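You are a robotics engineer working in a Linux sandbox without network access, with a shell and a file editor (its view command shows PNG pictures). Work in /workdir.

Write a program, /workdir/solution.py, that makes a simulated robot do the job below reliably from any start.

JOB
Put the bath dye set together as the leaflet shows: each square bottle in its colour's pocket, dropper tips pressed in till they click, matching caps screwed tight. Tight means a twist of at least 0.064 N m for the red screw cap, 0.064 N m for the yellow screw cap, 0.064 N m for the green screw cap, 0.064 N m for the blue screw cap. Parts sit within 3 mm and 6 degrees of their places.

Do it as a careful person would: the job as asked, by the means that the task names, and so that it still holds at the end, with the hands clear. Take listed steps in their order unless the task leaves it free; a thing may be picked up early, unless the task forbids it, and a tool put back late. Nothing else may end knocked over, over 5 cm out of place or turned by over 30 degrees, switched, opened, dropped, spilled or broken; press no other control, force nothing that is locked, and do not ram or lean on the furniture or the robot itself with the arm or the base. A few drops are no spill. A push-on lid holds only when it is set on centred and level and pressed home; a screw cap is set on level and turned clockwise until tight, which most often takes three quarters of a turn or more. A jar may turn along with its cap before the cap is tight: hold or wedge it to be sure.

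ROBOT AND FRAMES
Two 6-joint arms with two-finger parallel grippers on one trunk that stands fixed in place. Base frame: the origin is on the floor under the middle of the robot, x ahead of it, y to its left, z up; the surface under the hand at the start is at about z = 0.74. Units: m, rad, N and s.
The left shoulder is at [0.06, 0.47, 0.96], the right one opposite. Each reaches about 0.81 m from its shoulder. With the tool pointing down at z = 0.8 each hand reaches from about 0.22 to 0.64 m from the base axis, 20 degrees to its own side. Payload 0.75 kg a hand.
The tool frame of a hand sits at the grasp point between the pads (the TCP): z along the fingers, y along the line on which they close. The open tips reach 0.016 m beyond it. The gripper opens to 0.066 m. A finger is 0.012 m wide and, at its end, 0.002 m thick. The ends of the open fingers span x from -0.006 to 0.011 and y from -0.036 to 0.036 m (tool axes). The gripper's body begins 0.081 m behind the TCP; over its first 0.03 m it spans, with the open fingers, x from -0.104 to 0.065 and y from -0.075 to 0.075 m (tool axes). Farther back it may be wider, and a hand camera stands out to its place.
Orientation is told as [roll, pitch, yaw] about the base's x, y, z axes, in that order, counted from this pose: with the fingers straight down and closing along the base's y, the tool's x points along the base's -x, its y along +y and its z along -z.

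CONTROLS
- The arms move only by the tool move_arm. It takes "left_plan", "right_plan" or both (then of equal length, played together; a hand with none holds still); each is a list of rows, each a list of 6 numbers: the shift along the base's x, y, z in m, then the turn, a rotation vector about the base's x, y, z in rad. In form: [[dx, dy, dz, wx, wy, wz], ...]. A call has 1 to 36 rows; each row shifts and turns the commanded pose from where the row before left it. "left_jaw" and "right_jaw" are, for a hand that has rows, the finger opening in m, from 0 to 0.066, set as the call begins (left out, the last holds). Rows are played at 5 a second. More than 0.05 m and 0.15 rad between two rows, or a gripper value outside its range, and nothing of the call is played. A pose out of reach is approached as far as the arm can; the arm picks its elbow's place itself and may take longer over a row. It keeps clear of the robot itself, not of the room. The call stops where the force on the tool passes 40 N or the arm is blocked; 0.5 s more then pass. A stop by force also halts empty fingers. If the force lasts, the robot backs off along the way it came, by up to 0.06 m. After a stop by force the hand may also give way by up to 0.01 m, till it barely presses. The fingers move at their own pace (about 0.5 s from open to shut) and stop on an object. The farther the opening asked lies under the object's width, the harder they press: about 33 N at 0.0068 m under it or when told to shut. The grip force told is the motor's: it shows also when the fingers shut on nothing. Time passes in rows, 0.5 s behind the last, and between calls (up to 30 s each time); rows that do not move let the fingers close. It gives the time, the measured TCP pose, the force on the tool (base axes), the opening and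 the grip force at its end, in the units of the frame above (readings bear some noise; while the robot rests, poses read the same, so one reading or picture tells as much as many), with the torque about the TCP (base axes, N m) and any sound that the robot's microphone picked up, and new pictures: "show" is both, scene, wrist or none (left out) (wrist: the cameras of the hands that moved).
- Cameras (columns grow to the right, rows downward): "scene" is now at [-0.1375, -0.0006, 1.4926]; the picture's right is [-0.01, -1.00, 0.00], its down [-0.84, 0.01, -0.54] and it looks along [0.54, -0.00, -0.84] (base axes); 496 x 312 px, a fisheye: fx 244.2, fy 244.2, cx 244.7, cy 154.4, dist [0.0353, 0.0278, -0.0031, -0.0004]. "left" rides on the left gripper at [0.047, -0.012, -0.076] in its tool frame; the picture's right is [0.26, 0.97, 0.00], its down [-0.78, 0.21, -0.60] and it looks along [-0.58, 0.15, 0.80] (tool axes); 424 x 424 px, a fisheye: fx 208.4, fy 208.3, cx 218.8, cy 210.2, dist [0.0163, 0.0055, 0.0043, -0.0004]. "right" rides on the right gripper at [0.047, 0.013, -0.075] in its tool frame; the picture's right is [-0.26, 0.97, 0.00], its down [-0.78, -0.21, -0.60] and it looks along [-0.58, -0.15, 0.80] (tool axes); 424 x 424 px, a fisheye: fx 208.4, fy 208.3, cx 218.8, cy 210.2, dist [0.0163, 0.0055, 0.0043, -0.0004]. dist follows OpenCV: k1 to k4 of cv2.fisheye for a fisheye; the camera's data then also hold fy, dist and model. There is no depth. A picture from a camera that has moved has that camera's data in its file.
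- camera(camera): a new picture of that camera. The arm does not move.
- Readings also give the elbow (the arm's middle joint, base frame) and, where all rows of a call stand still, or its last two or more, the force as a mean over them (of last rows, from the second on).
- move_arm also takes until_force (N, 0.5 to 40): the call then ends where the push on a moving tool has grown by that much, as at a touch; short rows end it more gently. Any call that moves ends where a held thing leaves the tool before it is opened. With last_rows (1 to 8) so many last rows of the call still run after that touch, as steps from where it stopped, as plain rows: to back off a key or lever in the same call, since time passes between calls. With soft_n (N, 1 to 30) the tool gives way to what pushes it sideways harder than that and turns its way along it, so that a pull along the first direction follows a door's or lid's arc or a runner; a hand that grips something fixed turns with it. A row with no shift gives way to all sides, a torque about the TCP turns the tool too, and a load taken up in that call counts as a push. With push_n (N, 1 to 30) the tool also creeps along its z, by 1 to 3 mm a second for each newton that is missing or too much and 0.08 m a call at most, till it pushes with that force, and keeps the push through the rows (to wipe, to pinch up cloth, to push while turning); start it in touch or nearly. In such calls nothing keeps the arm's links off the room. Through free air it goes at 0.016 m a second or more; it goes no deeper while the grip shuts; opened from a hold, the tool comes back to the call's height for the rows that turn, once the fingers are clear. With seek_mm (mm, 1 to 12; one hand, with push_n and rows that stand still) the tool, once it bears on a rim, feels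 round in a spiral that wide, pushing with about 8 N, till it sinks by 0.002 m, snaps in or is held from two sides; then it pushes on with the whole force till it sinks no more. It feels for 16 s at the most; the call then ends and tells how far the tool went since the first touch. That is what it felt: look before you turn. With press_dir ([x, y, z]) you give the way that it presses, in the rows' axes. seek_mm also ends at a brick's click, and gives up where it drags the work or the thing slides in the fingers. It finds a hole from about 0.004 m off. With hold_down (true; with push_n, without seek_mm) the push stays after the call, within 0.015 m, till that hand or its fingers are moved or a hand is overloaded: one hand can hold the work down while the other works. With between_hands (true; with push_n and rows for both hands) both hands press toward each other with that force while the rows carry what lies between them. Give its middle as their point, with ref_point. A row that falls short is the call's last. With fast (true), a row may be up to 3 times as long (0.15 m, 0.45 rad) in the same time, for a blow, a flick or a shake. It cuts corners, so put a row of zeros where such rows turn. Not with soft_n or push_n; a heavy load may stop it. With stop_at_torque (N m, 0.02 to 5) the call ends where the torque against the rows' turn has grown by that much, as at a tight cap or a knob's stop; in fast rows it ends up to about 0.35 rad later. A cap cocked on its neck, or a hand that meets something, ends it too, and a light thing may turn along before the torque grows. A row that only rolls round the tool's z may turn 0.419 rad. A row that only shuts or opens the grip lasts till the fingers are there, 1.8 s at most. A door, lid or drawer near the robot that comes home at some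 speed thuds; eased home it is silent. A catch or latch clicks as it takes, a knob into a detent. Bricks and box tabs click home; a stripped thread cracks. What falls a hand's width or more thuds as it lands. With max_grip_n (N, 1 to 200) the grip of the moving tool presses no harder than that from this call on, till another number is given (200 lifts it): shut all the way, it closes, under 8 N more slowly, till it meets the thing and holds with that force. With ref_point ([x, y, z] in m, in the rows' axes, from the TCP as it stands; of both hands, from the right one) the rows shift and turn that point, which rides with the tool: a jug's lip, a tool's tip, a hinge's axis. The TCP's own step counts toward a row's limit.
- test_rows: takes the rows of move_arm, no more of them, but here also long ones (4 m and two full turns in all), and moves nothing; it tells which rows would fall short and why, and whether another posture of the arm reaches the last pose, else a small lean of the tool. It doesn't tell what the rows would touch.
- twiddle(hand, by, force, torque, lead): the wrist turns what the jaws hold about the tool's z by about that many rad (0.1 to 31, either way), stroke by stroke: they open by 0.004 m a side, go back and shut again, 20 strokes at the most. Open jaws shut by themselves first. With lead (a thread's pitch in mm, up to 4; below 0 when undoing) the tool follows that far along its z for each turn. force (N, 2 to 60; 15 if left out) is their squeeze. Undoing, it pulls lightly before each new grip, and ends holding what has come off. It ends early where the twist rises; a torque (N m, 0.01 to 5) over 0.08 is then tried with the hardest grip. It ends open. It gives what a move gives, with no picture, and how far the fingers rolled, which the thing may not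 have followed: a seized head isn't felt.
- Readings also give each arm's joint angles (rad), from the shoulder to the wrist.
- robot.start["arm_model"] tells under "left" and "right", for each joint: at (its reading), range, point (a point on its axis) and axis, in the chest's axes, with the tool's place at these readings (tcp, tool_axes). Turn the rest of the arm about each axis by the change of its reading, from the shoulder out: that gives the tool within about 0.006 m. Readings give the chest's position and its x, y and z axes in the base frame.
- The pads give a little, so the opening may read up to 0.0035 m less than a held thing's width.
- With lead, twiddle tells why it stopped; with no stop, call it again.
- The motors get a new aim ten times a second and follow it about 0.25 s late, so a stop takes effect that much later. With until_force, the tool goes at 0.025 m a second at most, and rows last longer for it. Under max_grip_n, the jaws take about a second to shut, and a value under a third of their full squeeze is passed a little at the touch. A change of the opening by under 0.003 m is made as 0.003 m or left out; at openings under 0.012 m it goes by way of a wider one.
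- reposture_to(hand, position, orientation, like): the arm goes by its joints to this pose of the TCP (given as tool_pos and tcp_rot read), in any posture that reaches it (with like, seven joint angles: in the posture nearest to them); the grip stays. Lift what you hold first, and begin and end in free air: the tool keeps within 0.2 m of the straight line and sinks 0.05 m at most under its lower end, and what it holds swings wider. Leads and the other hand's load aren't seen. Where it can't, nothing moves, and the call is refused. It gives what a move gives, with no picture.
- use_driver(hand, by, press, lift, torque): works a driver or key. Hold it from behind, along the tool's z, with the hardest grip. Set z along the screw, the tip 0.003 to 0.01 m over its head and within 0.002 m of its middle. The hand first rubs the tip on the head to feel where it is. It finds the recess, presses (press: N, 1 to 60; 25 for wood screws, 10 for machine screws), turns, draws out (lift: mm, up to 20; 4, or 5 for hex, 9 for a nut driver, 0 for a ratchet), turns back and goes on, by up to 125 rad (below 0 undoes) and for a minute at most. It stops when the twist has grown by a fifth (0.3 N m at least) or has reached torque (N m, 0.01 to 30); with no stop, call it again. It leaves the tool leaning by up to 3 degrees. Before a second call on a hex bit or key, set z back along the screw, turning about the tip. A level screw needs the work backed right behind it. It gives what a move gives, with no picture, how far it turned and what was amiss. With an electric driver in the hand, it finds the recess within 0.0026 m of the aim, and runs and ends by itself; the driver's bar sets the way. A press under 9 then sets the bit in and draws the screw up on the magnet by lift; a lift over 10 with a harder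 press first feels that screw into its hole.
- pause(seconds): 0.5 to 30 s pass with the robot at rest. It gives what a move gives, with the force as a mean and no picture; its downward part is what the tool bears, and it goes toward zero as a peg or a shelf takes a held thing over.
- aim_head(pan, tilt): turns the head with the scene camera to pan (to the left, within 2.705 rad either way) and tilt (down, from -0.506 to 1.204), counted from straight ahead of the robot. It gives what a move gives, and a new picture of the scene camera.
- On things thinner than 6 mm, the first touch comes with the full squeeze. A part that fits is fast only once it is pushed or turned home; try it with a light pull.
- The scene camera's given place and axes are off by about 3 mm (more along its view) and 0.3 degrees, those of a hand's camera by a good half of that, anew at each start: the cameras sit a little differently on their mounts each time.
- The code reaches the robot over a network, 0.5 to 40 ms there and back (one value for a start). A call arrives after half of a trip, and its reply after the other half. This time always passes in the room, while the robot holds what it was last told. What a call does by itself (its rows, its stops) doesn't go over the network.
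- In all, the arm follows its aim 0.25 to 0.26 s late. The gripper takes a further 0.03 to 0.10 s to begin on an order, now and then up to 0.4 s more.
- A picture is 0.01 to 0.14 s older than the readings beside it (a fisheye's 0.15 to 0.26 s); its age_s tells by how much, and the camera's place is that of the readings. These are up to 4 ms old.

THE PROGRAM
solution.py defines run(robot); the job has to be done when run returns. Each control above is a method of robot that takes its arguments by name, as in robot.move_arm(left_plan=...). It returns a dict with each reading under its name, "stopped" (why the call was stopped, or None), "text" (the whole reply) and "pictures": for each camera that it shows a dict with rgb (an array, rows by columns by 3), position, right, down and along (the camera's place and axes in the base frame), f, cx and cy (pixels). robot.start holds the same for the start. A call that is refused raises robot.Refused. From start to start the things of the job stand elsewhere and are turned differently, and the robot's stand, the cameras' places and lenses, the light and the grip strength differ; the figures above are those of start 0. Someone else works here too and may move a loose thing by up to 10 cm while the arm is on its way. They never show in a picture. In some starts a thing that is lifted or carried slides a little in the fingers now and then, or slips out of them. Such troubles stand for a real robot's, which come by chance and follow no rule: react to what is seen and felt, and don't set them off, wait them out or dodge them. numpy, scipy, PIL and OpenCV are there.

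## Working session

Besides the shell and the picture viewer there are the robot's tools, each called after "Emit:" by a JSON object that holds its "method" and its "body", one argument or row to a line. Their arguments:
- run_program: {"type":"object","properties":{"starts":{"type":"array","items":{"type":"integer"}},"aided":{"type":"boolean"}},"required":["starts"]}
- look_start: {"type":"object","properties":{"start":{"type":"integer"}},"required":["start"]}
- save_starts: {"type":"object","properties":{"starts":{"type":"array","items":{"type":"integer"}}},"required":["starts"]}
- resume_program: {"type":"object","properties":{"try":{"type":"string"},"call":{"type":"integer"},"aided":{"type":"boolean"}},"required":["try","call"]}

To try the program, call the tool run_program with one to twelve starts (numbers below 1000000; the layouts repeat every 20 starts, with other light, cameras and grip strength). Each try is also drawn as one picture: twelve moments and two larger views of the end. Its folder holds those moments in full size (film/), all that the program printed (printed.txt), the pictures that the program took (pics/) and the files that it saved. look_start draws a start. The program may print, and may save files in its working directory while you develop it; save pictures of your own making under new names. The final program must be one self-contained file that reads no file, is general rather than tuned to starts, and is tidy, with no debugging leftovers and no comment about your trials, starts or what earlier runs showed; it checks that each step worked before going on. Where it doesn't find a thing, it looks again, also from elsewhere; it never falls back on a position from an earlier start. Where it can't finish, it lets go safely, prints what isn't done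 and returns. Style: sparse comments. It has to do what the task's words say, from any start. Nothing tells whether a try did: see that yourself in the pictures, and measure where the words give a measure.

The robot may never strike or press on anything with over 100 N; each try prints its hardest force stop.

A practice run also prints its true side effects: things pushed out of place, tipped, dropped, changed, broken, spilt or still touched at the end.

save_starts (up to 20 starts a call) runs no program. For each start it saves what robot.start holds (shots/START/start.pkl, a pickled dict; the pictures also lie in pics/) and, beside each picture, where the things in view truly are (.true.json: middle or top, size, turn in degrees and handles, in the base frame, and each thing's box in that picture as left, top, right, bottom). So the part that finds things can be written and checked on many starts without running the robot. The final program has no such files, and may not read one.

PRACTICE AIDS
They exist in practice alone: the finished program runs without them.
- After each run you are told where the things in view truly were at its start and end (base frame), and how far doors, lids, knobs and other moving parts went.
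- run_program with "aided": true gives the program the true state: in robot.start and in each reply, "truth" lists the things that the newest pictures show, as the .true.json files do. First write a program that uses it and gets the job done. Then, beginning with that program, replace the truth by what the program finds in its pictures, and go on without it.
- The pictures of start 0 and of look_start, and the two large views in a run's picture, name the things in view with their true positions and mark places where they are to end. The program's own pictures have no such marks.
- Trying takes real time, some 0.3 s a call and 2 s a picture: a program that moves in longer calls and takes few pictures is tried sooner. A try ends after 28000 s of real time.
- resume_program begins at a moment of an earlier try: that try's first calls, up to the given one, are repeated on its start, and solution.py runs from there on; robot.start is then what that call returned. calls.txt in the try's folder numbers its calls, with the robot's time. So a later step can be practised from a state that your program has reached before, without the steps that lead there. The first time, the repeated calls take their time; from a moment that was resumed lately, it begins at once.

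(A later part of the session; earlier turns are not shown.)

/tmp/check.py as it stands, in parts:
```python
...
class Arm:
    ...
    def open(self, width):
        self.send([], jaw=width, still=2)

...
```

```bash
cd /workdir && sed -n '251,495p' runs/045_start303/log.txt | grep -v "step foot" | cut -c1-220
```

```text
[201 253.1] SNAP dropper tip of the red bottle
[201 253.1]       travel left [220. 400. 980.] yaw -0.0 [ 0.  0. -1.] q [ 1.17  0.96  0.72 -0.02  1.48  2.46] to [ 0.41 -0.59  2.37 -0.02  1.38  0.5 ]
[202 257.4]       travel right [ 355.21 -284.59  921.3 ] yaw -0.0 [ 0.  0. -1.] q [ 0.42 -0.63  2.37  0.01  1.36  0.35] to [0.56 0.07 1.96 0.01 1.1  0.49]
[205 260.6]       scan dropper tip red 0.18 0.0 [(0.74, [424.0, -377.0]), (0.61, [420.0, -320.0]), (0.6, [409.0, -206.0]), (0.58, [417.0, -261.0])]
[205 260.6]       scan cap red 0.18 0.0 [(0.91, [352.0, -265.0])]
[205 260.6]       scan cap yellow 0.18 0.0 [(0.88, [362.0, -387.0])]
[205 260.6]       scan cap green 0.18 0.0 [(0.77, [347.0, -206.0])]
[205 260.6]       scan cap blue 0.18 0.0 [(0.85, [356.0, -326.0])]
[205 260.6]    noted [('dropper tip of the red', [424.0, -377.0], 0.0), ('dropper tip of the yel', [420.0, -320.0], 0.0), ('dropper tip of the gre', [409.0, -206.0], 0.0), ('red cap', [352.0, -265.0], 0.0), ('yellow cap'
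[205 260.6] == pick right dropper tip of the red bottle [ 424.2  -376.68  752.5 ] yaw -0.0 grip [ 420.8  -376.68  773.8 ] z [ 0.  0. -1.] x [ 1. -0.  0.] q [ 0.25  0.44  2.01  0.01  0.68 -2.96] righting 
[206 263.4]    open right p [ 358.37 -283.34  921.7 ] F [-4.0, -2.8, -0.9] Mz 0.03 gap 32.0 g 0.1
[206 263.4]       travel right [ 377.2  -376.68  824.1 ] yaw 180.0 [ 0.  0. -1.] q [0.56 0.08 1.95 0.02 1.1  0.49] to [ 0.29  0.22  2.16  0.01  0.76 -2.93]
[210 271.8]       scan dropper tip red 0.018 0.0 [(0.71, [423.0, -373.0])]
[210 271.8]    v31 fit fit_part 98/112 at [ 422.47 -373.68  756.75] moved [-0.16 -0.94  4.25] [ 0.1  -0.07 -0.  ]
[210 271.8]       in tool [43.73 -3.74 66.82] dropper tip [0.41, -0.205, 0.764] y-86 t0; dropper tip [0.415, -0.261, 0.764] y-86 t0; dropper tip [0.419, -0.317, 0.764] y-86 t0; dropper tip [0.424, -0.373, 0.764] y-86 t0
[211 273.5]    settled right p [ 417.47 -372.35  802.99] err [-1.6   1.33 -0.37] [ 0.24  0.33 -0.16] F [-4.7, -0.1, 1.0] Mz -0.01 gap 32.0 g 0.1
[213 274.5]       scan dropper tip red 0.005 0.0 [(0.79, [422.0, -374.0])]
[213 274.5]    v32 fit fit_part 108/113 at [ 422.55 -373.9   758.24] moved [ 0.08 -0.22  1.48] [-0.13 -0.03  0.  ]
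[213 274.5]       in tool [ 4.84  1.53 44.42] 
[214 276.0]       start foot err [ 0.83 -1.32  7.78] sag [-5.48 18.01  5.25 -1.36  1.09  0.35] play [ 3.01 17.92  7.28  3.15  3.96  2.84]
[218 278.9]    lowered left -0.6 right p [ 419.17 -374.35  778.94] err [ 0.02 -0.44 -0.6 ] [-0.24  0.13  0.15] F [-1.7, -1.1, 1.9] Mz 0.01 gap 32.0 g 0.0
[219 280.4]    shut right p [ 418.37 -374.86  778.65] F [-2.3, -1.2, 2.5] Mz 0.01 gap 11.4 g 32.9
[220 281.9] == put_down right dropper tip of the red bottle [ 422.55 -373.9   758.24] yaw -180.0
[223 281.9]    resting place ('[256.   70.  748.5] yaw -22.9', array([1.22, 1.04, 0.84, 0.01, 1.25, 1.54]))
[223 281.9]       travel right [259.16  68.67 804.19] yaw -22.9 [ 0.  0. -1.] q [ 0.26  0.37  2.    0.01  0.77 -2.95] to [1.22 0.99 0.82 0.01 1.32 1.54]
[228 294.6]    v33 fit sight_load 29/37 at [254.36  69.79 781.66] moved [-0.24  0.07 -0.61] [ 0.01  0.03 -0.  ]
[228 294.6]    v33 fit sight_load 9/39 at [254.27  69.89 778.6 ] moved [-0.34  0.17 -3.67] [-0.04 -0.09  0.  ]
[228 294.6]       held [ 3.68 -0.03 21.3 ] [-0.    0.03 -0.  ] | [([0.256, 0.068, 0.787], 2)]
[229 295.9]       start foot err [-0.08 -1.07 20.38] sag [-1.3  22.68 12.26  1.73  2.04 -3.83] play [ 3.01 18.49  7.69  3.13  3.99  2.56]
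[234 299.5]    lowered left 10.1 right p [260.86  72.66 771.92] err [ 1.48  4.05 10.11] [ 1.45 -0.27 -0.25] F [0.7, 2.0, 6.9] Mz -0.02 gap 11.2 g 33.3
[236 301.8]    open right p [261.46  73.06 771.41] F [2.5, 7.8, -0.1] Mz -0.02 gap 32.2 g 0.0
[237 303.3]    put down [257.58  74.61 748.5 ] yaw -22.9
[237 303.3] SNAP dropper tip of the red bottle
[237 303.3]       travel right [ 220. -400.  980.] yaw -0.0 [ 0.  0. -1.] q [1.21 0.98 0.83 0.02 1.3  1.55] to [ 0.41 -0.59  2.37  0.01  1.35  0.34]
[241 307.9] == pick left dropper tip of the red bottle [257.58  74.61 748.5 ] yaw -22.9 grip [254.38  75.75 769.8 ] z [ 0.  0. -1.] x [ 0.94 -0.33  0.  ] q [ 1.11  0.61  1.71 -0.02  0.84 -2.28] righting 
[242 309.1]    open left p [217.58 401.1  987.79] F [0.3, -0.2, 0.1] Mz 0.03 gap 32.0 g 0.0
[243 309.1]       travel left [213.3   90.35 820.1 ] yaw 160.4 [ 0.  0. -1.] q [ 0.41 -0.63  2.37 -0.02  1.39  0.49] to [ 1.19  0.42  1.83 -0.02  0.9  -2.21]
[248 321.3]       scan dropper tip red 0.018 0.0 [(0.7, [259.0, 69.0])]
[248 321.3]    v34 fit fit_part 103/112 at [259.31  69.33 751.12] moved [0.17 0.16 2.62] [-0.06 -0.12  0.  ]
[248 321.3]       in tool [50.15  3.4  67.24] dropper tip [0.26, 0.074, 0.756] y74 t0
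[249 323.0]    settled left p [256.68  71.26 797.21] err [ 0.58  0.79 -0.52] [ 0.07 -0.17 -0.22] F [-2.6, 5.4, 0.5] Mz 0.02 gap 32.0 g 0.0
[251 324.0]       scan dropper tip red 0.005 0.0 []
[251 324.0]       scan dropper tip red 0.14 0.0 []
[251 324.0]       scan dropper tip blue 0.14 0.0 []
[251 324.0]       scan dropper tip red 0.14 1.08 [(0.36, [248.0, 57.0]), (0.34, [227.0, 11.0])]
[251 324.0]       scan dropper tip red 0.14 1.89 [(0.44, [249.0, 56.0]), (0.35, [233.0, -33.0]), (0.33, [168.0, 84.0])]
[251 324.0]    v35 fit fit_part 28/102 at [247.86  56.87 751.98] moved [-0.65  0.42 -1.61] [-0.    0.    1.75]
[251 324.0]    noted [('dropper tip of the yel', [420.0, -320.0], 0.0), ('dropper tip of the gre', [409.0, -206.0], 0.0), ('red cap', [352.0, -265.0], 0.0), ('yellow cap', [362.0, -387.0], 0.0), ('green cap', [347.0, -20
Trying again: the dropper tip of the red bottle is not as it was.
[253 337.8]    open left p [258.78  69.75 797.21] F [0.1, 0.2, -0.9] Mz -0.01 gap 44.2 g 0.1
[254 340.0] SNAP dropper tip of the red bottle
[255 340.0]       travel left [291.31  69.33 921.3 ] yaw -0.0 [ 0.  0. -1.] q [ 1.11  0.4   1.57 -0.02  1.19 -2.29] to [ 1.05  0.42  1.45 -0.01  1.28  1.13]
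[258 347.3]       scan dropper tip red 0.18 0.0 [(0.58, [259.0, 73.0]), (0.36, [425.0, 168.0])]
[258 347.3]       scan dropper tip red 0.18 1.08 [(0.46, [258.0, 73.0]), (0.36, [183.0, 256.0]), (0.35, [134.0, 102.0]), (0.33, [413.0, 172.0]), (0.32, [336.0, 183.0])]
[258 347.3]    v36 fit fit_part 40/126 at [259.64  72.89 752.48] moved [ 1.15 -0.31  0.02] [-0.04  0.    1.05]
[258 347.3]       scan dropper tip red 0.18 1.89 [(0.31, [135.0, 84.0])]
[258 347.3]    noted [('dropper tip of the yel', [420.0, -320.0], 0.0), ('dropper tip of the gre', [409.0, -206.0], 0.0), ('red cap', [352.0, -265.0], 0.0), ('yellow cap', [362.0, -387.0], 0.0), ('green cap', [347.0, -20
[258 347.3]       travel left [302.    66.67 921.3 ] yaw -0.0 [ 0.  0. -1.] q [ 1.04  0.42  1.46 -0.01  1.28  1.13] to [ 1.03  0.45  1.41 -0.01  1.3   1.12]
[261 359.3]       scan dropper tip red 0.18 0.0 [(0.56, [262.0, 69.0]), (0.38, [424.0, 167.0])]
[261 359.3]       scan dropper tip red 0.18 1.08 [(0.44, [261.0, 73.0]), (0.36, [130.0, 146.0]), (0.34, [429.0, 171.0]), (0.31, [130.0, 172.0]), (0.31, [336.0, 183.0])]
[261 359.3]    v37 fit fit_part 55/123 at [261.02  73.57 752.37] moved [ 0.27  0.68 -0.1 ] [-0.03  0.01  1.66]
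[261 359.3]       scan dropper tip red 0.18 1.89 [(0.31, [132.0, 165.0])]
[261 359.3]    noted [('dropper tip of the yel', [420.0, -320.0], 0.0), ('dropper tip of the gre', [409.0, -206.0], 0.0), ('red cap', [352.0, -265.0], 0.0), ('yellow cap', [362.0, -387.0], 0.0), ('green cap', [347.0, -20
[261 359.3]       travel left [422.    66.67 921.3 ] yaw -0.0 [ 0.  0. -1.] q [ 1.03  0.45  1.41 -0.01  1.3   1.12] to [ 0.84  0.73  0.93 -0.01  1.5   0.93]
[264 373.5]       scan dropper tip red 0.18 0.0 [(0.68, [476.0, 238.0]), (0.33, [568.0, -6.0]), (0.3, [455.0, 171.0])]
[264 373.5]       scan dropper tip red 0.18 1.08 [(0.44, [568.0, -4.0]), (0.39, [476.0, 237.0]), (0.39, [486.0, 170.0]), (0.35, [472.0, 199.0]), (0.35, [451.0, 168.0]), (0.33, [427.0, 179.0])]
[264 373.5]    v38 fit fit_part 33/52 at [567.43  -4.9  752.46] moved [-0.33 -1.08 -0.  ] [ 0.   -0.    0.88]
[264 373.5]       scan dropper tip red 0.18 1.89 [(0.39, [469.0, 199.0]), (0.36, [472.0, 240.0]), (0.33, [497.0, 169.0])]
[264 373.5]    noted [('dropper tip of the yel', [420.0, -320.0], 0.0), ('dropper tip of the gre', [409.0, -206.0], 0.0), ('red cap', [352.0, -265.0], 0.0), ('yellow cap', [362.0, -387.0], 0.0), ('green cap', [347.0, -20
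[264 373.5]       travel left [302.  200.  921.3] yaw -0.0 [ 0.  0. -1.] q [ 0.84  0.73  0.93 -0.01  1.5   0.93] to [ 0.84  0.11  1.91 -0.01  1.13  0.93]
[267 389.2]       scan dropper tip red 0.18 0.0 [(0.73, [261.0, 74.0]), (0.37, [425.0, 171.0])]
[267 389.2]    noted [('dropper tip of the red', [261.0, 74.0], 0.0), ('dropper tip of the yel', [420.0, -320.0], 0.0), ('dropper tip of the gre', [409.0, -206.0], 0.0), ('red cap', [352.0, -265.0], 0.0), ('yellow cap', 
[270 389.2] == pick left dropper tip of the red bottle [260.63  73.75 752.5 ] yaw -0.0 grip [257.42  74.89 773.8 ] z [ 0.  0. -1.] x [ 0.94 -0.33  0.  ] q [ 1.11  0.6   1.7  -0.02  0.85 -2.29] righting 
[271 391.0]    open left p [303.29 198.84 925.37] F [2.1, -1.1, -0.2] Mz -0.03 gap 32.0 g 0.0
[272 391.0]       travel left [216.34  89.49 824.1 ] yaw 160.4 [ 0.  0. -1.] q [ 0.84  0.11  1.9  -0.02  1.13  0.92] to [ 1.18  0.42  1.82 -0.02  0.91 -2.21]
[276 399.5]       scan dropper tip red 0.018 0.0 [(0.75, [260.0, 70.0])]
[276 399.5]    v40 fit fit_part 102/112 at [259.61  69.75 753.28] moved [-0.23 -0.07  0.78] [-0.07 -0.08 -0.  ]
[276 399.5]       in tool [47.44  2.65 70.39] dropper tip [0.26, 0.074, 0.756] y74 t0
[278 402.1]    settled left p [256.9   71.05 799.02] err [ 0.49  0.16 -0.86] [-0.12  0.    0.12] F [-2.2, 6.6, 1.7] Mz -0.03 gap 32.0 g 0.1
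[280 403.1]       scan dropper tip red 0.005 0.0 []
[280 403.1]       scan dropper tip red 0.14 0.0 []
[280 403.1]       scan dropper tip blue 0.14 0.0 []
[280 403.1]       scan dropper tip red 0.14 1.08 [(0.35, [248.0, 55.0]), (0.34, [227.0, 9.0]), (0.31, [229.0, 79.0]), (0.3, [164.0, 127.0])]
[280 403.1]       scan dropper tip red 0.14 1.89 [(0.43, [249.0, 55.0]), (0.37, [170.0, 84.0])]
[280 403.1]    v41 fit fit_part 37/105 at [249.41  54.79 753.6 ] moved [ 0.73 -0.6   0.01] [0.01 0.01 1.5 ]
[280 403.1]    noted [('dropper tip of the yel', [420.0, -320.0], 0.0), ('dropper tip of the gre', [409.0, -206.0], 0.0), ('red cap', [352.0, -265.0], 0.0), ('yellow cap', [362.0, -387.0], 0.0), ('green cap', [347.0, -20
Trying again: the dropper tip of the red bottle is not as it was.
[282 417.4]    open left p [257.08  68.96 798.72] F [1.7, -2.0, -1.2] Mz 0.0 gap 43.9 g 0.0
[283 419.6] SNAP dropper tip of the red bottle
[285 419.6]       travel left [290.18  60.3  921.3 ] yaw -17.2 [ 0.  0. -1.] q [ 1.11  0.39  1.58 -0.02  1.18 -2.27] to [ 1.06  0.45  1.41 -0.01  1.3   0.85]
[288 426.8]       scan dropper tip red 0.18 0.0 [(0.52, [261.0, 70.0])]
[288 426.8]       scan dropper tip red 0.18 1.08 [(0.39, [259.0, 74.0]), (0.32, [341.0, 181.0])]
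[288 426.8]       scan dropper tip red 0.18 1.89 []
[288 426.8]    noted [('dropper tip of the yel', [420.0, -320.0], 0.0), ('dropper tip of the gre', [409.0, -206.0], 0.0), ('red cap', [352.0, -265.0], 0.0), ('yellow cap', [362.0, -387.0], 0.0), ('green cap', [347.0, -20
[288 426.8]       travel left [300.57  57.21 921.3 ] yaw -17.2 [ 0.  0. -1.] q [ 1.06  0.44  1.42 -0.02  1.29  0.85] to [ 1.04  0.47  1.37 -0.01  1.32  0.83]
[291 437.7]       scan dropper tip red 0.18 0.0 [(0.55, [262.0, 71.0]), (0.31, [428.0, 239.0])]
[291 437.7]       scan dropper tip red 0.18 1.08 [(0.4, [261.0, 73.0]), (0.37, [427.0, 247.0]), (0.31, [331.0, 183.0])]
[291 437.7]       scan dropper tip red 0.18 1.89 []
[291 437.7]    noted [('dropper tip of the yel', [420.0, -320.0], 0.0), ('dropper tip of the gre', [409.0, -206.0], 0.0), ('red cap', [352.0, -265.0], 0.0), ('yellow cap', [362.0, -387.0], 0.0), ('green cap', [347.0, -20
[291 437.7]       travel left [420.57  57.21 921.3 ] yaw -17.2 [ 0.  0. -1.] q [ 1.04  0.48  1.36 -0.01  1.32  0.83] to [ 0.85  0.76  0.87 -0.01  1.53  0.64]
[294 448.5]       scan dropper tip red 0.18 0.0 [(0.72, [476.0, 236.0]), (0.34, [387.0, 138.0]), (0.34, [315.0, 165.0]), (0.33, [453.0, 170.0])]
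[294 448.5]       scan dropper tip red 0.18 1.08 [(0.46, [577.0, -35.0]), (0.41, [568.0, -11.0]), (0.4, [548.0, -46.0]), (0.39, [476.0, 238.0]), (0.34, [449.0, 168.0]), (0.31, [427.0, 182.0])]
[294 448.5]    v44 fit fit_part 59/121 at [577.31 -35.52 752.59] moved [ 0.52 -0.58  0.13] [-0.    0.01  1.05]
[294 448.5]    v44 fit fit_part 73/123 at [568.15 -10.07 752.29] moved [-0.32  0.6  -0.18] [-0.01 -0.01  0.87]
[294 448.5]    v44 fit fit_part 51/108 at [548.54 -46.67 752.34] moved [ 0.87 -0.63 -0.13] [ 0.  -0.   1.2]
[294 448.5]       scan dropper tip red 0.18 1.89 [(0.38, [481.0, 239.0]), (0.36, [568.0, -7.0]), (0.31, [546.0, -45.0]), (0.3, [448.0, 167.0]), (0.3, [467.0, 198.0])]
[294 448.5]    noted [('dropper tip of the yel', [420.0, -320.0], 0.0), ('dropper tip of the gre', [409.0, -206.0], 0.0), ('red cap', [352.0, -265.0], 0.0), ('yellow cap', [362.0, -387.0], 0.0), ('green cap', [347.0, -20
[294 448.5]       travel left [300.57 190.54 921.3 ] yaw -17.2 [ 0.  0. -1.] q [ 0.85  0.76  0.87 -0.01  1.53  0.64] to [ 0.86  0.13  1.88 -0.01  1.14  0.65]
[297 465.1]       scan dropper tip red 0.18 0.0 [(0.72, [260.0, 72.0]), (0.44, [423.0, 171.0]), (0.32, [426.0, 260.0])]
[297 465.1]       scan dropper tip red 0.18 1.08 [(0.52, [260.0, 69.0]), (0.42, [457.0, 242.0]), (0.32, [415.0, 173.0])]
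[297 465.1]    v45 fit fit_part 62/120 at [261.01  69.7  752.11] moved [ 1.35  1.08 -0.36] [ 0.04  0.01 -1.06]
[297 465.1]    v45 fit fit_part 38/115 at [455.58 240.52 752.06] moved [-1.07 -1.09 -0.4 ] [-0.02  0.02 -1.85]
[297 465.1]       scan dropper tip red 0.18 1.89 [(0.46, [262.0, 75.0])]
[297 465.1]    v45 fit fit_part 42/118 at [260.38  75.14 753.6 ] moved [-1.23 -0.36  0.02] [ 0.02 -0.01  2.3 ]
[297 465.1]    noted [('dropper tip of the yel', [420.0, -320.0], 0.0), ('dropper tip of the gre', [409.0, -206.0], 0.0), ('dropper tip of the blu', [260.0, 72.0], 0.0), ('red cap', [352.0, -265.0], 0.0), ('yellow cap', 
[297 465.1]       travel left [220. 400. 980.] yaw -0.0 [ 0.  0. -1.] q [ 0.86  0.13  1.87 -0.02  1.15  0.65] to [ 0.41 -0.59  2.37 -0.02  1.38  0.5 ]
[298 485.1]       travel right [300.57 -76.12 921.3 ] yaw -17.2 [ 0.  0. -1.] q [ 0.41 -0.62  2.36  0.01  1.36  0.34] to [1.02 0.42 1.46 0.01 1.26 1.25]
[301 489.5]       scan dropper tip red 0.18 0.0 [(0.74, [414.0, -210.0]), (0.68, [261.0, 73.0])]
[301 489.5]       scan dropper tip red 0.18 1.08 [(0.56, [416.0, -210.0]), (0.51, [259.0, 79.0])]
[301 489.5]    v46 fit fit_part 73/112 at [ 415.58 -211.15  753.18] moved [-0.22 -0.95  0.71] [0.05 0.05 4.02]
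[301 489.5]    v46 fit fit_part 58/116 at [259.46  78.28 751.8 ] moved [ 0.04 -0.57 -0.66] [-0.05  0.01 -0.07]
[301 489.5]       scan dropper tip red 0.18 1.89 [(0.51, [416.0, -211.0]), (0.5, [262.0, 73.0]), (0.32, [387.0, -240.0])]
[301 489.5]    v46 fit fit_part 68/121 at [ 414.46 -209.51  752.94] moved [-1.9   1.07 -0.65] [0.02 0.   2.14]
[301 489.5]    v46 fit fit_part 51/116 at [261.08  72.63 753.86] moved [-0.47  0.07  0.27] [-0.01 -0.   -0.7 ]
[301 489.5]    noted [('dropper tip of the yel', [420.0, -320.0], 0.0), ('dropper tip of the gre', [409.0, -206.0], 0.0), ('dropper tip of the blu', [260.0, 72.0], 0.0), ('red cap', [352.0, -265.0], 0.0), ('yellow cap', 
[301 489.5]       travel right [ 220. -400.  980.] yaw -0.0 [ 0.  0. -1.] q [1.02 0.43 1.46 0.02 1.25 1.25] to [ 0.41 -0.59  2.37  0.01  1.35  0.34]
[302 503.9]       travel left [420.57 190.54 921.3 ] yaw -17.2 [ 0.  0. -1.] q [ 0.41 -0.61  2.37 -0.01  1.37  0.49] to [ 0.66  0.4   1.49 -0.02  1.27  0.45]
[305 507.8]       scan dropper tip red 0.18 0.0 [(0.44, [478.0, 242.0]), (0.43, [554.0, 59.0]), (0.38, [477.0, 204.0]), (0.37, [463.0, 367.0]), (0.33, [570.0, 252.0])]
[305 507.8]       scan dropper tip red 0.18 1.08 [(0.62, [575.0, 229.0]), (0.5, [574.0, 256.0]), (0.4, [483.0, 232.0]), (0.4, [277.0, 173.0]), (0.4, [576.0, 181.0]), (0.4, [501.0, 318.0])]
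[305 507.8]    v47 fit fit_part 64/108 at [575.96 229.37 752.69] moved [0.51 0.59 0.22] [-0.01  0.05  3.39]
[305 507.8]    v47 fit fit_part 79/107 at [574.94 255.06 752.61] moved [ 0.48 -0.8   0.14] [ 0.01 -0.03 -1.76]
[305 507.8]    v47 fit fit_part 68/114 at [480.47 234.63 752.41] moved [-2.7   2.16 -0.06] [ 0.03 -0.02  3.76]
[305 507.8]       scan dropper tip red 0.18 1.89 [(0.41, [548.0, 256.0]), (0.4, [496.0, 292.0]), (0.39, [475.0, 241.0]), (0.36, [467.0, 320.0]), (0.36, [465.0, 369.0]), (0.35, [436.0, 375.0])]
[305 507.8]    v47 fit fit_part 39/107 at [549.91 259.85 755.21] moved [1.51 3.4  1.63] [-0.01  0.   -2.09]
[305 507.8]    noted [('dropper tip of the yel', [420.0, -320.0], 0.0), ('dropper tip of the gre', [409.0, -206.0], 0.0), ('dropper tip of the blu', [260.0, 72.0], 0.0), ('red cap', [352.0, -265.0], 0.0), ('yellow cap', 
[305 507.8]       travel left [220. 400. 980.] yaw -0.0 [ 0.  0. -1.] q [ 0.66  0.41  1.5  -0.02  1.26  0.45] to [ 0.41 -0.59  2.37 -0.02  1.38  0.5 ]
[306 530.7]       travel right [420.57 -76.12 921.3 ] yaw -17.2 [ 0.  0. -1.] q [ 0.41 -0.61  2.36  0.    1.36  0.34] to [0.83 0.69 1.   0.01 1.45 1.06]
[309 535.2]       scan dropper tip red 0.18 0.0 [(0.71, [411.0, -209.0]), (0.46, [553.0, -100.0]), (0.38, [433.0, -166.0])]
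[309 535.2]       scan dropper tip red 0.18 1.08 [(0.57, [413.0, -212.0]), (0.42, [433.0, -169.0]), (0.4, [536.0, -106.0]), (0.38, [232.0, -109.0]), (0.36, [518.0, -164.0]), (0.31, [525.0, -139.0])]
[309 535.2]    v48 fit fit_part 65/113 at [ 412.2  -211.6   752.42] moved [-1.03  0.57 -0.05] [0.04 0.   3.52]
[309 535.2]    v48 fit fit_part 28/119 at [ 433.46 -169.03  752.41] moved [ 0.52  0.32 -0.05] [ 0.    0.01 -0.36]
[309 535.2]    v48 fit fit_part 68/120 at [ 536.96 -105.2   752.3 ] moved [ 0.72  1.23 -0.17] [0.01 0.   0.39]
[309 535.2]       scan dropper tip red 0.18 1.89 [(0.6, [409.0, -208.0]), (0.39, [556.0, -97.0]), (0.38, [434.0, -169.0]), (0.31, [520.0, -165.0])]
[309 535.2]    v48 fit fit_part 73/117 at [ 410.41 -207.79  754.52] moved [1.26 0.48 0.93] [-0.03  0.01 -4.85]
[309 535.2]    noted [('dropper tip of the yel', [420.0, -320.0], 0.0), ('dropper tip of the gre', [409.0, -206.0], 0.0), ('dropper tip of the blu', [260.0, 72.0], 0.0), ('red cap', [352.0, -265.0], 0.0), ('yellow cap', 
[309 535.2]       travel right [ 220. -400.  980.] yaw -0.0 [ 0.  0. -1.] q [0.83 0.7  1.01 0.02 1.44 1.06] to [ 0.41 -0.59  2.37  0.01  1.35  0.34]
[310 552.9]       travel left [514.99  80.14 923.69] yaw -17.6 [ 0.15 -0.13 -0.98] q [ 0.41 -0.61  2.37 -0.02  1.38  0.5 ] to [ 0.71  0.82  0.76 -0.01  1.38  0.49]
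[313 557.8]       scan dropper tip red 0.18 0.0 [(0.52, [455.0, 224.0]), (0.31, [603.0, -0.0]), (0.31, [570.0, -9.0])]
[313 557.8]       scan dropper tip red 0.18 1.08 [(0.46, [432.0, 193.0]), (0.46, [446.0, 250.0]), (0.45, [576.0, -17.0]), (0.38, [654.0, -65.0]), (0.37, [603.0, -19.0]), (0.34, [442.0, 170.0])]
[313 557.8]    v49 fit fit_part 59/118 at [431.05 192.6  752.9 ] moved [-0.56 -0.08  0.43] [ 0.03 -0.02 -1.98]
[313 557.8]    v49 fit fit_part 41/69 at [446.34 250.01 752.3 ] moved [ 0.66 -0.18 -0.16] [0.01 0.01 1.96]
[313 557.8]    v49 fit fit_part 41/75 at [574.99 -15.46 751.99] moved [-0.66  1.22 -0.48] [-0.02  0.02 -4.44]
[313 557.8]       scan dropper tip red 0.18 1.89 [(0.36, [450.0, 226.0]), (0.36, [643.0, -54.0]), (0.32, [429.0, 171.0]), (0.31, [605.0, 171.0]), (0.3, [466.0, 205.0])]
[313 557.8]    noted [('dropper tip of the yel', [420.0, -320.0], 0.0), ('dropper tip of the gre', [409.0, -206.0], 0.0), ('dropper tip of the blu', [260.0, 72.0], 0.0), ('red cap', [352.0, -265.0], 0.0), ('yellow cap', 
[313 557.8]       travel left [300.57 323.88 921.3 ] yaw -17.2 [ 0.  0. -1.] q [ 0.71  0.84  0.77 -0.    1.37  0.49] to [ 0.54 -0.13  2.21 -0.02  1.08  0.33]
[316 581.7]       scan dropper tip red 0.18 0.0 [(0.36, [183.0, 310.0])]
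[316 581.7]       scan dropper tip red 0.18 1.08 [(0.47, [180.0, 311.0]), (0.42, [272.0, 195.0]), (0.37, [429.0, 499.0]), (0.36, [332.0, 194.0]), (0.35, [456.0, 279.0]), (0.34, [448.0, 320.0])]
[316 581.7]    v50 fit fit_part 46/124 at [180.66 310.01 752.18] moved [ 0.26 -0.72 -0.28] [ 0.02 -0.02  1.71]
[316 581.7]    v50 fit fit_part 41/114 at [270.52 194.8  751.96] moved [-1.09  0.28 -0.51] [-0.02 -0.01  0.93]
[316 581.7]       scan dropper tip red 0.18 1.89 [(0.35, [181.0, 311.0]), (0.33, [427.0, 480.0])]
[316 581.7]    noted [('dropper tip of the yel', [420.0, -320.0], 0.0), ('dropper tip of the gre', [409.0, -206.0], 0.0), ('dropper tip of the blu', [260.0, 72.0], 0.0), ('red cap', [352.0, -265.0], 0.0), ('yellow cap', 
[316 581.7]       travel left [220. 400. 980.] yaw -0.0 [ 0.  0. -1.] q [ 0.54 -0.13  2.19 -0.02  1.08  0.33] to [ 0.41 -0.59  2.37 -0.02  1.38  0.5 ]
[317 602.2]       travel right [ 300.57 -209.46  921.3 ] yaw -17.2 [ 0.  0. -1.] q [ 0.41 -0.6   2.36  0.01  1.36  0.34] to [0.82 0.09 1.94 0.01 1.1  1.05]
[320 605.7]       scan dropper tip red 0.18 0.0 [(0.69, [413.0, -207.0]), (0.67, [417.0, -263.0]), (0.67, [422.0, -322.0])]
[320 605.7]    noted [('dropper tip of the red', [417.0, -263.0], 0.0), ('dropper tip of the yel', [420.0, -320.0], 0.0), ('dropper tip of the gre', [409.0, -206.0], 0.0), ('dropper tip of the blu', [260.0, 72.0], 0.0), 
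[320 605.7] == pick right dropper tip of the red bottle [ 417.07 -263.38  752.5 ] yaw -0.0 grip [ 413.7 -262.9  773.8] z [ 0.  0. -1.] x [ 0.99 -0.14  0.  ] q [ 0.53  0.53  1.85  0.01  0.76 -2.54] righting 
[321 607.2]    open right p [ 300.91 -205.01  917.34] F [-1.4, -2.6, -0.1] Mz 0.03 gap 32.0 g 0.0
[321 607.2]       travel right [ 384.4  -258.72  824.1 ] yaw 171.9 [ 0.  0. -1.] q [0.83 0.11 1.93 0.02 1.1  1.06] to [ 0.58  0.36  1.93  0.01  0.85 -2.49]
[325 616.1]       scan dropper tip red 0.018 0.0 [(0.65, [413.0, -261.0])]
[325 616.1]    v52 fit fit_part 96/112 at [ 413.41 -261.77  756.92] moved [ 0.35 -0.8   4.42] [ 0.04 -0.03 -0.  ]
[325 616.1]       in tool [32.56 -2.92 68.15] dropper tip [0.41, -0.205, 0.764] y-86 t0; dropper tip [0.414, -0.261, 0.764] y-86 t0; dropper tip [0.419, -0.317, 0.764] y-86 t0; dropper tip [0.26, 0.074, 0.756] y74 t0
[326 617.6]    settled right p [ 411.48 -262.05  800.12] err [ 1.44 -0.77 -3.4 ] [-0.02 -0.13  0.29] F [-4.9, -1.9, 0.9] Mz -0.05 gap 32.0 g 0.2
[328 618.6]       scan dropper tip red 0.005 0.0 [(0.7, [413.0, -261.0])]
[328 618.6]    v53 fit fit_part 98/110 at [ 413.64 -261.74  758.18] moved [0.23 0.02 1.26] [-0.01 -0.04  0.  ]
[328 618.6]       in tool [ 1.38 -0.01 41.94] 
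[329 620.3]       start foot err [-0.37  0.91  6.57] sag [-3.59 17.77 12.84  2.76 -2.77 -4.41] play [ 2.87 19.58  9.43  3.04  4.47  2.22]
[331 622.0]    lowered left 0.5 right p [ 411.28 -261.4   779.98] err [ 1.01 -0.14  0.49] [-0.55  0.2   0.19] F [-3.5, -2.5, 2.0] Mz -0.01 gap 32.0 g 0.1
[332 623.6]    shut right p [ 412.59 -261.    780.17] F [-3.3, -2.1, 0.6] Mz 0.01 gap 11.4 g 32.9
[333 625.1]       travel right [ 220. -400.  980.] yaw -0.0 [ 0.  0. -1.] q [ 0.54  0.46  1.83 -0.    0.85 -2.53] to [ 0.41 -0.59  2.37  0.01  1.35  0.34]
[335 631.5]    match 0.74 [308.03  32.38 774.  ] yaw -108.0
[335 631.5]    v54 fit find_stand 249/289 at [308.56  31.9  774.18] moved [ 0.53 -0.48  0.18] [ 0.24 -0.   -1.56]
[335 631.5] == slide [308.56  31.9  774.  ] yaw -109.6 [[308.56  29.94 774.  ]
 [336.23  29.94 774.  ]]
[335 631.5]       travel left [324.86  55.39 881.  ] yaw -109.6 [ 0.  0. -1.] q [ 0.4  -0.6   2.37 -0.02  1.37  0.49] to [ 1.    0.56  1.36 -0.02  1.24 -0.82]
[339 640.9]    v55 fit sight_stand 291/296 at [308.74  28.13 774.67] moved [ 0.18 -3.76  0.67] [ 0.02 -0.1  -0.74]
[342 644.6]    v56 fit sight_stand 274/278 at [308.12  28.34 774.59] moved [-0.62  0.21 -0.08] [ 0.08  0.17 -0.16]
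[343 645.5]    settled left p [324.76  51.3  826.33] err [-0.06 -0.25 -0.28] [-0.11  0.05  0.15] F [0.9, -2.0, 1.8] Mz 0.02 gap 47.1 g 0.1
[345 648.3]    shut left p [326.05  52.2  806.85] F [-0.2, -1.4, 10.3] Mz 0.07 gap 33.0 g 33.0
[345 648.3]    dragged left p [326.05  52.2  806.85] err [-0.24 -1.49 -1.3 ] [-0.03 -0.11 -0.17] F [-0.2, -1.4, 10.3] Mz 0.07 gap 33.0 g 33.0
[351 659.2]    dragged left p [358.09  53.75 807.67] err [ 4.12  0.06 -0.48] [-1.12  0.64 -1.46] F [-1.6, -13.7, -1.2] Mz -0.15 gap 33.0 g 33.6
[353 661.5]    open left p [358.37  53.95 807.66] F [0.3, -1.4, 0.1] Mz 0.02 gap 45.0 g 0.1
[354 663.8]       travel left [220. 400. 980.] yaw -0.0 [ 0.  0. -1.] q [ 0.94  0.62  1.25 -0.    1.27 -0.93] to [ 0.41 -0.59  2.37 -0.02  1.38  0.5 ]
[356 667.8]    match 0.77 [336.43  33.28 774.  ] yaw -114.0
[356 667.8]    v57 fit find_stand 269/299 at [339.2   33.71 774.02] moved [2.77 0.44 0.02] [ 0.2  -0.07  0.86]
[356 667.8]    pulled [339.2   33.71 774.  ] yaw -113.1 dye stand [0.339, 0.034, 0.757] y-113 t0; bottle tray [0.304, 0.328, 0.745] y-89 t0; cap tray [0.382, -0.292, 0.748] y-86 t0
[356 667.8] SNAP dropper tip of the red bottle
[356 667.8] == put_down right dropper tip of the red bottle [ 413.64 -261.74  758.18] yaw 171.9
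[360 667.8]    resting place ('[252.  -12.  748.5] yaw -22.9', array([1.17, 0.75, 1.41, 0.01, 0.97, 1.5 ]))
[360 667.8]       travel right [254.24 -12.95 805.28] yaw -22.9 [ 0.  0. -1.] q [ 0.41 -0.62  2.37  0.01  1.35  0.33] to [1.17 0.69 1.4  0.01 1.04 1.5 ]
[364 677.8]    v58 fit sight_load 9/35 at [254.08 -11.29 780.07] moved [0.19 0.05 0.34] [-0.01  0.01 -0.  ]
[364 677.8]    v58 fit sight_load 28/35 at [254.4  -11.43 781.13] moved [ 0.51 -0.09  1.4 ] [ 0.    0.03 -0.  ]
[364 677.8]       held [ 1.92  0.1  20.39] [0.01 0.03 0.  ] | [([0.257, -0.013, 0.785], 2)]
[365 679.1]       start foot err [-2.33  0.87 22.42] sag [-1.16 16.13 17.03  1.45  1.59  2.72] play [ 2.81 20.43  8.75  3.01  3.99  2.01]
[371 683.5]    lowered left 11.8 right p [255.07 -10.93 772.72] err [ 1.36  1.91 11.83] [ 0.35 -0.93  0.22] F [-1.0, -2.7, 10.9] Mz 0.02 gap 11.4 g 32.6
[373 685.8]    open right p [255.37 -10.53 773.02] F [-1.0, -1.6, -1.1] Mz 0.0 gap 32.5 g 0.0
[374 687.3]    put down [253.68  -9.97 748.5 ] yaw -22.9
[374 687.3] SNAP dropper tip of the red bottle
[374 687.3]       travel right [ 220. -400.  980.] yaw -0.0 [ 0.  0. -1.] q [ 1.17  0.68  1.4  -0.    1.04  1.49] to [ 0.41 -0.59  2.37  0.01  1.35  0.34]
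[378 691.5] == pick left dropper tip of the red bottle [253.68  -9.97 748.5 ] yaw -22.9 grip [256.82 -11.29 769.8 ] z [ 0.  0. -1.] x [-0.92  0.39  0.  ] q [ 1.18  0.83  1.27 -0.01  1.06  0.87] righting 
[379 692.9]    open left p [219.84 402.91 984.87] F [0.6, -1.3, -0.4] Mz 0.0 gap 32.0 g 0.0
[382 692.9]       travel left [256.45 -11.14 820.1 ] yaw -22.9 [ 0.  0. -1.] q [ 0.4  -0.62  2.37 -0.02  1.38  0.49] to [ 1.18  0.74  1.25 -0.01  1.16  0.87]
[386 699.2]       scan dropper tip red 0.018 0.0 [(0.73, [256.0, -16.0])]
[386 699.2]    v59 fit fit_part 108/116 at [255.41 -15.41 750.82] moved [-0.74  0.31  2.32] [-0.07 -0.06 -0.  ]
[386 699.2]       in tool [-2.42 -4.81 66.03] dropper tip [0.257, -0.011, 0.756] y80 t0; dropper tip [0.26, 0.074, 0.756] y74 t0
[387 700.5]    settled left p [258.57 -16.41 796.12] err [ 0.04  0.33 -1.3 ] [ 0.36  0.25 -0.11] F [-2.5, 7.0, 1.5] Mz 0.0 gap 32.0 g 0.0
[389 701.5]       scan dropper tip red 0.005 0.0 [(0.74, [255.0, -15.0])]
[389 701.5]    v60 fit fit_part 103/114 at [254.94 -15.38 751.58] moved [-0.47  0.03  0.76] [-0.1  -0.19 -0.  ]
[389 701.5]       in tool [ 4.2   0.22 44.77] 
[390 702.9]       start foot err [ 0.11 -0.48  8.98] sag [ 0.35 17.77 18.54 -2.05 -2.99  2.38] play [ 2.57 17.84  6.7   2.07  4.15  2.12]
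[394 705.8]    lowered left -1.1 left p [257.38 -16.82 771.76] err [-0.69 -0.12 -1.12] [-0.34 -0.09 -0.05] F [0.5, 0.5, 0.7] Mz 0.01 gap 32.0 g 0.1
[395 707.4]    shut left p [258.17 -16.12 771.14] F [0.5, 0.7, 5.0] Mz 0.02 gap 11.4 g 32.6
[396 708.9] == place left dropper tip of the red bottle [254.94 -15.38 751.58] yaw -22.9
[396 708.9]       travel left [379.99 117.41 875.17] yaw 156.9 [ 0.  0. -1.] q [ 1.18  0.8   1.24 -0.02  1.11  0.87] to [ 0.83  0.52  1.45 -0.02  1.18 -2.62]
[400 718.1]    v61 fit sight_load 32/39 at [381.47 114.6  855.58] moved [-0.36  0.09 -0.72] [ 0.05  0.11 -0.  ]
```

```bash
cd /workdir && ls runs/045_start303/ && ls runs/045_start303/pics | sed -n '60,90p'; cat src/c_round.py | head -220
```

```text
calls.txt
film
film.png
log.txt
pics
printed.txt
snap_126.pkl
snap_161.pkl
snap_201.pkl
snap_237.pkl
snap_254.pkl
snap_283.pkl
snap_356.pkl
snap_374.pkl
snap_38.pkl
snap_417.pkl
snap_44.pkl
snap_447.pkl
snap_488.pkl
snap_523.pkl
snap_559.pkl
snap_588.pkl
snap_670.pkl
snap_701.pkl
snap_784.pkl
snap_87.pkl
snap_892.pkl
solution.py
views.seq
167_left.png
171_left.json
171_left.png
192_left.json
192_left.png
195_left.json
195_left.png
209_left.json
209_left.png
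212_left.json
212_left.png
236_right.json
236_right.png
241_right.json
241_right.png
245_right.json
245_right.png
261_right.json
261_right.png
282_left.json
282_left.png
285_left.json
285_left.png
293_left.json
293_left.png
297_left.json
297_left.png
300_left.json
300_left.png
304_left.json
304_left.png


class Turned:
    """A solid of revolution, given by its profile: (radius, height) in mm, from the bottom up."""

    def __init__(self, profile):
        self.profile = np.array(profile, float) / 1000
        r, z = self.profile.T
        self.normals = unit(np.stack([np.diff(z), -np.diff(r)], 1))

    def radius(self, z):
        r, heights = self.profile.T
        return np.interp(z, heights + 1e-7 * np.arange(len(r)), r, left=-1, right=-1)

    def hides(self, points, eye):
        track = points[:, None] + unit(eye - points)[:, None] * np.arange(0.0008, 0.06, 0.0008)[:, None]
        return (np.hypot(track[..., 0], track[..., 1]) < self.radius(track[..., 2]) - 0.00005).any(1)

    def outline(self, eye, step=(0, 0, 0), spacing=0.001, group=0):
        """Its silhouette, including the places where it stands out against itself."""
        away, bearing = np.hypot(*eye[:2]), np.arctan2(eye[1], eye[0])
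        parts = []
        for i, (r, z) in enumerate(self.profile[1:-1]):
            below, above = self.normals[i], self.normals[i + 1]
            if below[0] * above[1] - below[1] * above[0] > 0:
                ring = circle(r, z, step, group, max(8, int(2 * np.pi * r / spacing)))
                sight = eye - ring.point
                facing = np.stack([(sight * ring.normal).sum(1), sight[:, 2]], 1) @ np.array([below, above]).T > 0
                ring.normal = ring.normal * (below + above)[0] + UP * (below + above)[1]
                parts.append(ring[facing[:, 0] != facing[:, 1]])
        for a, b, (nr, nz) in zip(self.profile, self.profile[1:], self.normals):
            cosine = (nr * a[0] + nz * (a[1] - eye[2])) / (nr * away + 1e-12)
            if abs(cosine) < 0.98 and norm(b - a) > 2 * spacing:
                for angle in bearing + np.array([1, -1]) * np.arccos(cosine):
                    out = np.array([np.cos(angle), np.sin(angle), 0])
                    ends = [out * r + z * UP for r, z in (a + (b - a) * t for t in (0.08, 0.92))]
                    parts.append(line(*ends, out * nr + nz * UP, step, group, spacing))
        edges = joined(parts)
        return edges[~self.hides(edges.point, eye)]

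    def ring(self, eye, radius, z, step=(0, 0, 0), group=1, spacing=0.001):
        edges = circle(radius / 1000, z / 1000, step, group, max(8, int(2 * np.pi * radius / 1000 / spacing)))
        return edges[~self.hides(edges.point, eye)]

    def inside(self, heights):
        return np.vstack([circle(0.6 * self.radius(z / 1000), z / 1000, 0, count=6).point for z in heights])

    def hull(self):
        return np.vstack([circle(r + 0.001, z, 0, count=12).point for r, z in self.profile])
```

```bash
cd /workdir && python - <<'E'
from PIL import Image
ims=[Image.open(f'runs/045_start303/pics/{n}_left.png').resize((848,848),Image.LANCZOS) for n in (282,285)]
o=Image.new('RGB',(1696,848))
for i,m in enumerate(ims): o.paste(m,(848*i,0))
o.save('/tmp/p.png')
E
cat src/c_types.py
```

```text
HEADINGS = np.radians(np.arange(-180, 180, 7.5))


class Part:
    """A loose part, upright along its frame's z.

    grips: where its frame lies along the tool's x and z, and its width there. clear, entry and seat: how high its
    frame is over the stand's top when it passes over what is there, when it begins to go in, and when it is home.
    rests: the tilts at which it lies when it has fallen over. side_grip: the point to take it by then, and its width there.
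    """
    yaws = (0.0,)

    def __init__(self, colour):
        self.colour, self.pocket = colour, COLOURS.index(colour)
        self.name = f"{colour} {self.sort}"
        self.pose, self.last_seen, self.blanks, self.misses = None, None, [], 0

    def edges(self, eye):
        return self.solid.outline(eye)

    def side_edges(self, eye):
        return self.edges(eye)

    def side_patches(self, eye):
        return self.patches(eye)

    def looks(self, pose):
        """Its coloured patches and its edges at that pose, each as a function of the eye."""
        return (self.side_patches, self.side_edges) if tilt_of(pose.R) > 1 else (self.patches, self.edges)

    @cached_property
    def hull(self):
        return self.solid.hull()

    @property
    def middle(self):
        return (self.bottom + self.top) / 2 * UP

    @property
    def tilt(self):
        return min((0.0, *self.rests), key=lambda tilt: abs(tilt - tilt_of(self.pose.R)))

    def resting(self, spot, yaw=0.0, tilt=0.0):
        """Its pose when it rests with its middle over the spot, its top tilted toward yaw."""
        R = yawed(yaw) @ turn([0, tilt, 0])
        lowest = (self.hull @ R[2]).min() + 0.001 * np.sin(tilt)
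        return Pose(spot - np.r_[R[:2] @ self.middle, lowest], R)

    @property
    def spot(self):
        return self.pose.p - self.resting(np.zeros(3), yaw_of(self.pose.R), self.tilt).p

    @property
    def side_berth(self):
        return self.side_grip[1] + 0.014

    @property
    def berth(self):
        """How wide the fingers open to pass by it as it rests."""
        return self.side_berth if self.tilt else self.opening

    def side_holds(self, slants):
        """How it lies in the tool's frame when taken from its side, for fingers at these angles to its axis."""
        pads = [Pose(self.side_grip[0], turn([0, -slant, 0]) @ yawed(side) @ DOWNWARD) for slant in slants for side in (0, np.pi)]
        return [(pad @ Pose((-0.0034, 0, -PAD))).inv() for pad in pads]

    def lose(self):
        self.blanks.append(self.pose)
        self.pose, self.last_seen, self.misses = None, self.pose.p, 0

    def in_stand(self):
        """Points round what shows of the part when it is home, in the stand's frame."""
        return np.maximum(pocket_centre(self.pocket) + self.seat * UP + self.hull, (-1, -1, 0))


class Bottle(Part):
    sort, sure = "bottle", 0.52
    dyed, pale = 0.5, 40
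    solid = Turned([(0, 61), (12.75, 61), (12.75, 63), (9.75, 63), (9.75, 76), (0, 76)])
    yaws = np.radians(np.arange(0, 90, 10))
    bottom, waist, top, radius = 0.0, 0.064, 0.076, 0.02
    grips, opening = [(0.0034, 0.0585, 0.034)], 0.052
    clear, entry, seat = 0.008, 0.0, -0.024
    rests, side_grip = (1.57,), ((-0.008, 0, 0.046), 0.034)

    def edges(self, eye):
        dye = np.array(LABEL_RGB[self.pocket], float)
        square = rectangle((0, 0, 0.0535), (0.0308, 0.0308), -unit(dye - dye.mean()), 2, 0.001)
        outline, mouth = self.solid.outline(eye), [self.solid.ring(eye, radius, 76) for radius in (6.5, 9.75)]
        return outline[outline.point[:, 2] < 0.0759] + joined(mouth) + square[~self.solid.hides(square.point, eye)]

    def patches(self, eye):
        dye = circle(0.0142, 0.0535, 0, count=16).point
        return {"white": circle(0.0081, 0.076, 0, count=8).point, self.colour: dye[~self.solid.hides(dye, eye)]}

    def side_edges(self, eye):
        outline = self.solid.outline(eye)
        dye = [((x, y, 0.004), (x, y, 0.051), (x, y, 0)) for x, y in itertools.product((-0.0154, 0.0154), repeat=2)
               if (eye[0] / x > 1) != (eye[1] / y > 1)]
        dye += [((-0.0154, -0.013, z), (-0.0154, 0.013, z), (0, 0, z - 0.03)) for z in (0.0016, 0.0535)]
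        return outline[outline.point[:, 2] > 0.066] + joined([line(a, b, unit(np.array(out)), 0, 2, 0.002) for a, b, out in dye])

    def side_patches(self, eye):
        return {"white": self.solid.inside((70, 74)), self.colour: box((-0.0154, -0.0154), (-0.01, 0.01), (0.007, 0.026), 0.015)}

    @cached_property
    def hull(self):
        return np.vstack([self.solid.hull(), box((-0.018, 0.018), (-0.018, 0.018), (0, 0.061), 0.04)])


class Tip(Part):
    sort, sure = "dropper tip", 0.58
    dyed, pale = 0.0, 200
    solid = Turned([(0, -8.5), (5, -8.5), (6.1, -6), (6.1, 0), (9.6, 0), (9.6, 1.5), (6.2, 1.5), (6.2, 11.5), (1.8, 22.6), (0, 22.6)])
    bottom, waist, top, radius = -0.0085, 0.014, 0.0226, 0.01
    grips, opening = [(0.0034, 0.0213, 0.0122)], 0.032
    clear, entry, seat = 0.063, 0.063, 0.0548
    rests, side_grip = (1.08, 1.89), ((-0.002, 0, 0.0118), 0.0122)

    def __init__(self, colour):
        super().__init__(colour)
        self.name = f"dropper tip of the {colour} bottle"

    def edges(self, eye):
        outline = self.solid.outline(eye)
        return outline[outline.point[:, 2] < 0.0225] + self.solid.ring(eye, 1.8, 22.6)

    def patches(self, eye):
        return {"white": self.solid.inside((0.6, 6, 14)), "dim": self.solid.ring(eye, 13, 0, spacing=0.005).point}

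    def side_patches(self, eye):
        return {"white": np.outer((-0.005, 0.002, 0.009, 0.016), UP), "dim": box((0, 0), (-0.013, 0.013), (-0.007, 0.02), 0.03)}


class Cap(Part):
    sort, sure = "cap", 0.45
    dyed, pale = 0.7, 0
    solid = Turned([(0, 0), (13.9, 0), (13.9, 18.5), (10.4, 22), (10.0, 39.5), (8.7, 41), (0, 41)])
    bottom, waist, top, radius = 0.0, 0.022, 0.041, 0.014
    grips, opening = [(0.001, 0.027, 0.0278), (0.001, 0.044, 0.0235)], 0.044
    clear, entry, seat, tight = 0.077, 0.057, 0.0445, 0.0385
    rests, side_grip = (1.66,), ((0, 0, 0.015), 0.0278)
    regrip, width, turned = Pose((0.001, 0, 0.025), DOWNWARD), 0.0278, 0.0

    def patches(self, eye):
        return {self.colour: self.solid.inside((5, 15, 28, 38))}


def rate(view, thing, pose, shifts):
    """How well the picture shows the thing at pose, for each of the shifts: 0 to 1."""
    eye, score = pose.inv()(view.cam.p), np.ones(len(shifts))
    patches, edges = thing.looks(pose)
    for colour, points in patches(eye).items():
        likely = score > 0
        pixels = view.project(pose(points) + shifts[likely, None])
        free = view.read(pixels, view.free)
        score[likely] *= ramp((view.read(pixels, view.likeness[colour]) * free).sum(1) / (free.sum(1) + 1), 0.1, 0.6)
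        score[score <= 0.2] = 0
        if not score.any():
            return score
    score[score > 0] *= agreement(view, edges(eye)[::2], pose, shifts[score > 0])
    return score


def scan(view, part, centre, half, tilt=0.0):
    """The places on the level about centre where the part seems to rest at that tilt: (score, pose), best first."""
    found, tile = [], min(half, 0.02)
    for middle in level_grid(centre, (half - tile, half - tile), 2 * tile).reshape(-1, 3):
        sight = middle + (part.top - part.bottom) * np.cos(tilt) * UP - view.cam.p
        if sight @ view.cam.R[:, 2] < 0.4 * norm(sight) or -sight[2] < 0.5 * norm(sight):
            continue
        shifts = level_grid((0, 0, 0), (tile, tile), (2.0 if tilt else 1.3) * norm(sight) / view.f[0]).reshape(-1, 3)
        for yaw in HEADINGS if tilt else part.yaws:
            pose = part.resting(middle, yaw, tilt)
            score = rate(view, part, pose, shifts)
            if score.max() > 0.3:
                found.append((float(score.max()), pose.moved(shifts[np.argmax(score)])))
    kept = []
    for score, pose in sorted(found, key=lambda item: -item[0]):
        if all(norm(pose.p - other.p) > 0.025 for _, other in kept):
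            kept.append((score, pose))
    return kept


def fit_part(view, part, start, prior=None, known=None):
    """Refines the pose of a part that rests on a level surface, from start; prior and known are what earlier pictures told."""
    if prior is None:
        prior, axes = start, np.kron(np.eye(2), start.R)
        known = axes.T @ information([0.004, 0.004, 0.003, 0.01, 0.01, 0.1]) @ axes
    return fit_edges(view, part.looks(start)[1], prior, known, (4, 3, 3, 2, 2), floor=3, start=start)


def scan_fallen(view, part, centre, half):
    """The good fits of the part on its side about centre, best first."""
    fits = [fit_part(view, part, pose) for tilt in part.rests for score, pose in scan(view, part, centre, half, tilt)[:6] if score > 0.4]
    rated = [(fit.share + rate(view, part, fit.pose, np.zeros((1, 3)))[0], fit) for fit in fits if fit.share > 0.4]
    return [fit for score, fit in sorted(rated, key=lambda item: -item[0]) if score > 1.25]
```

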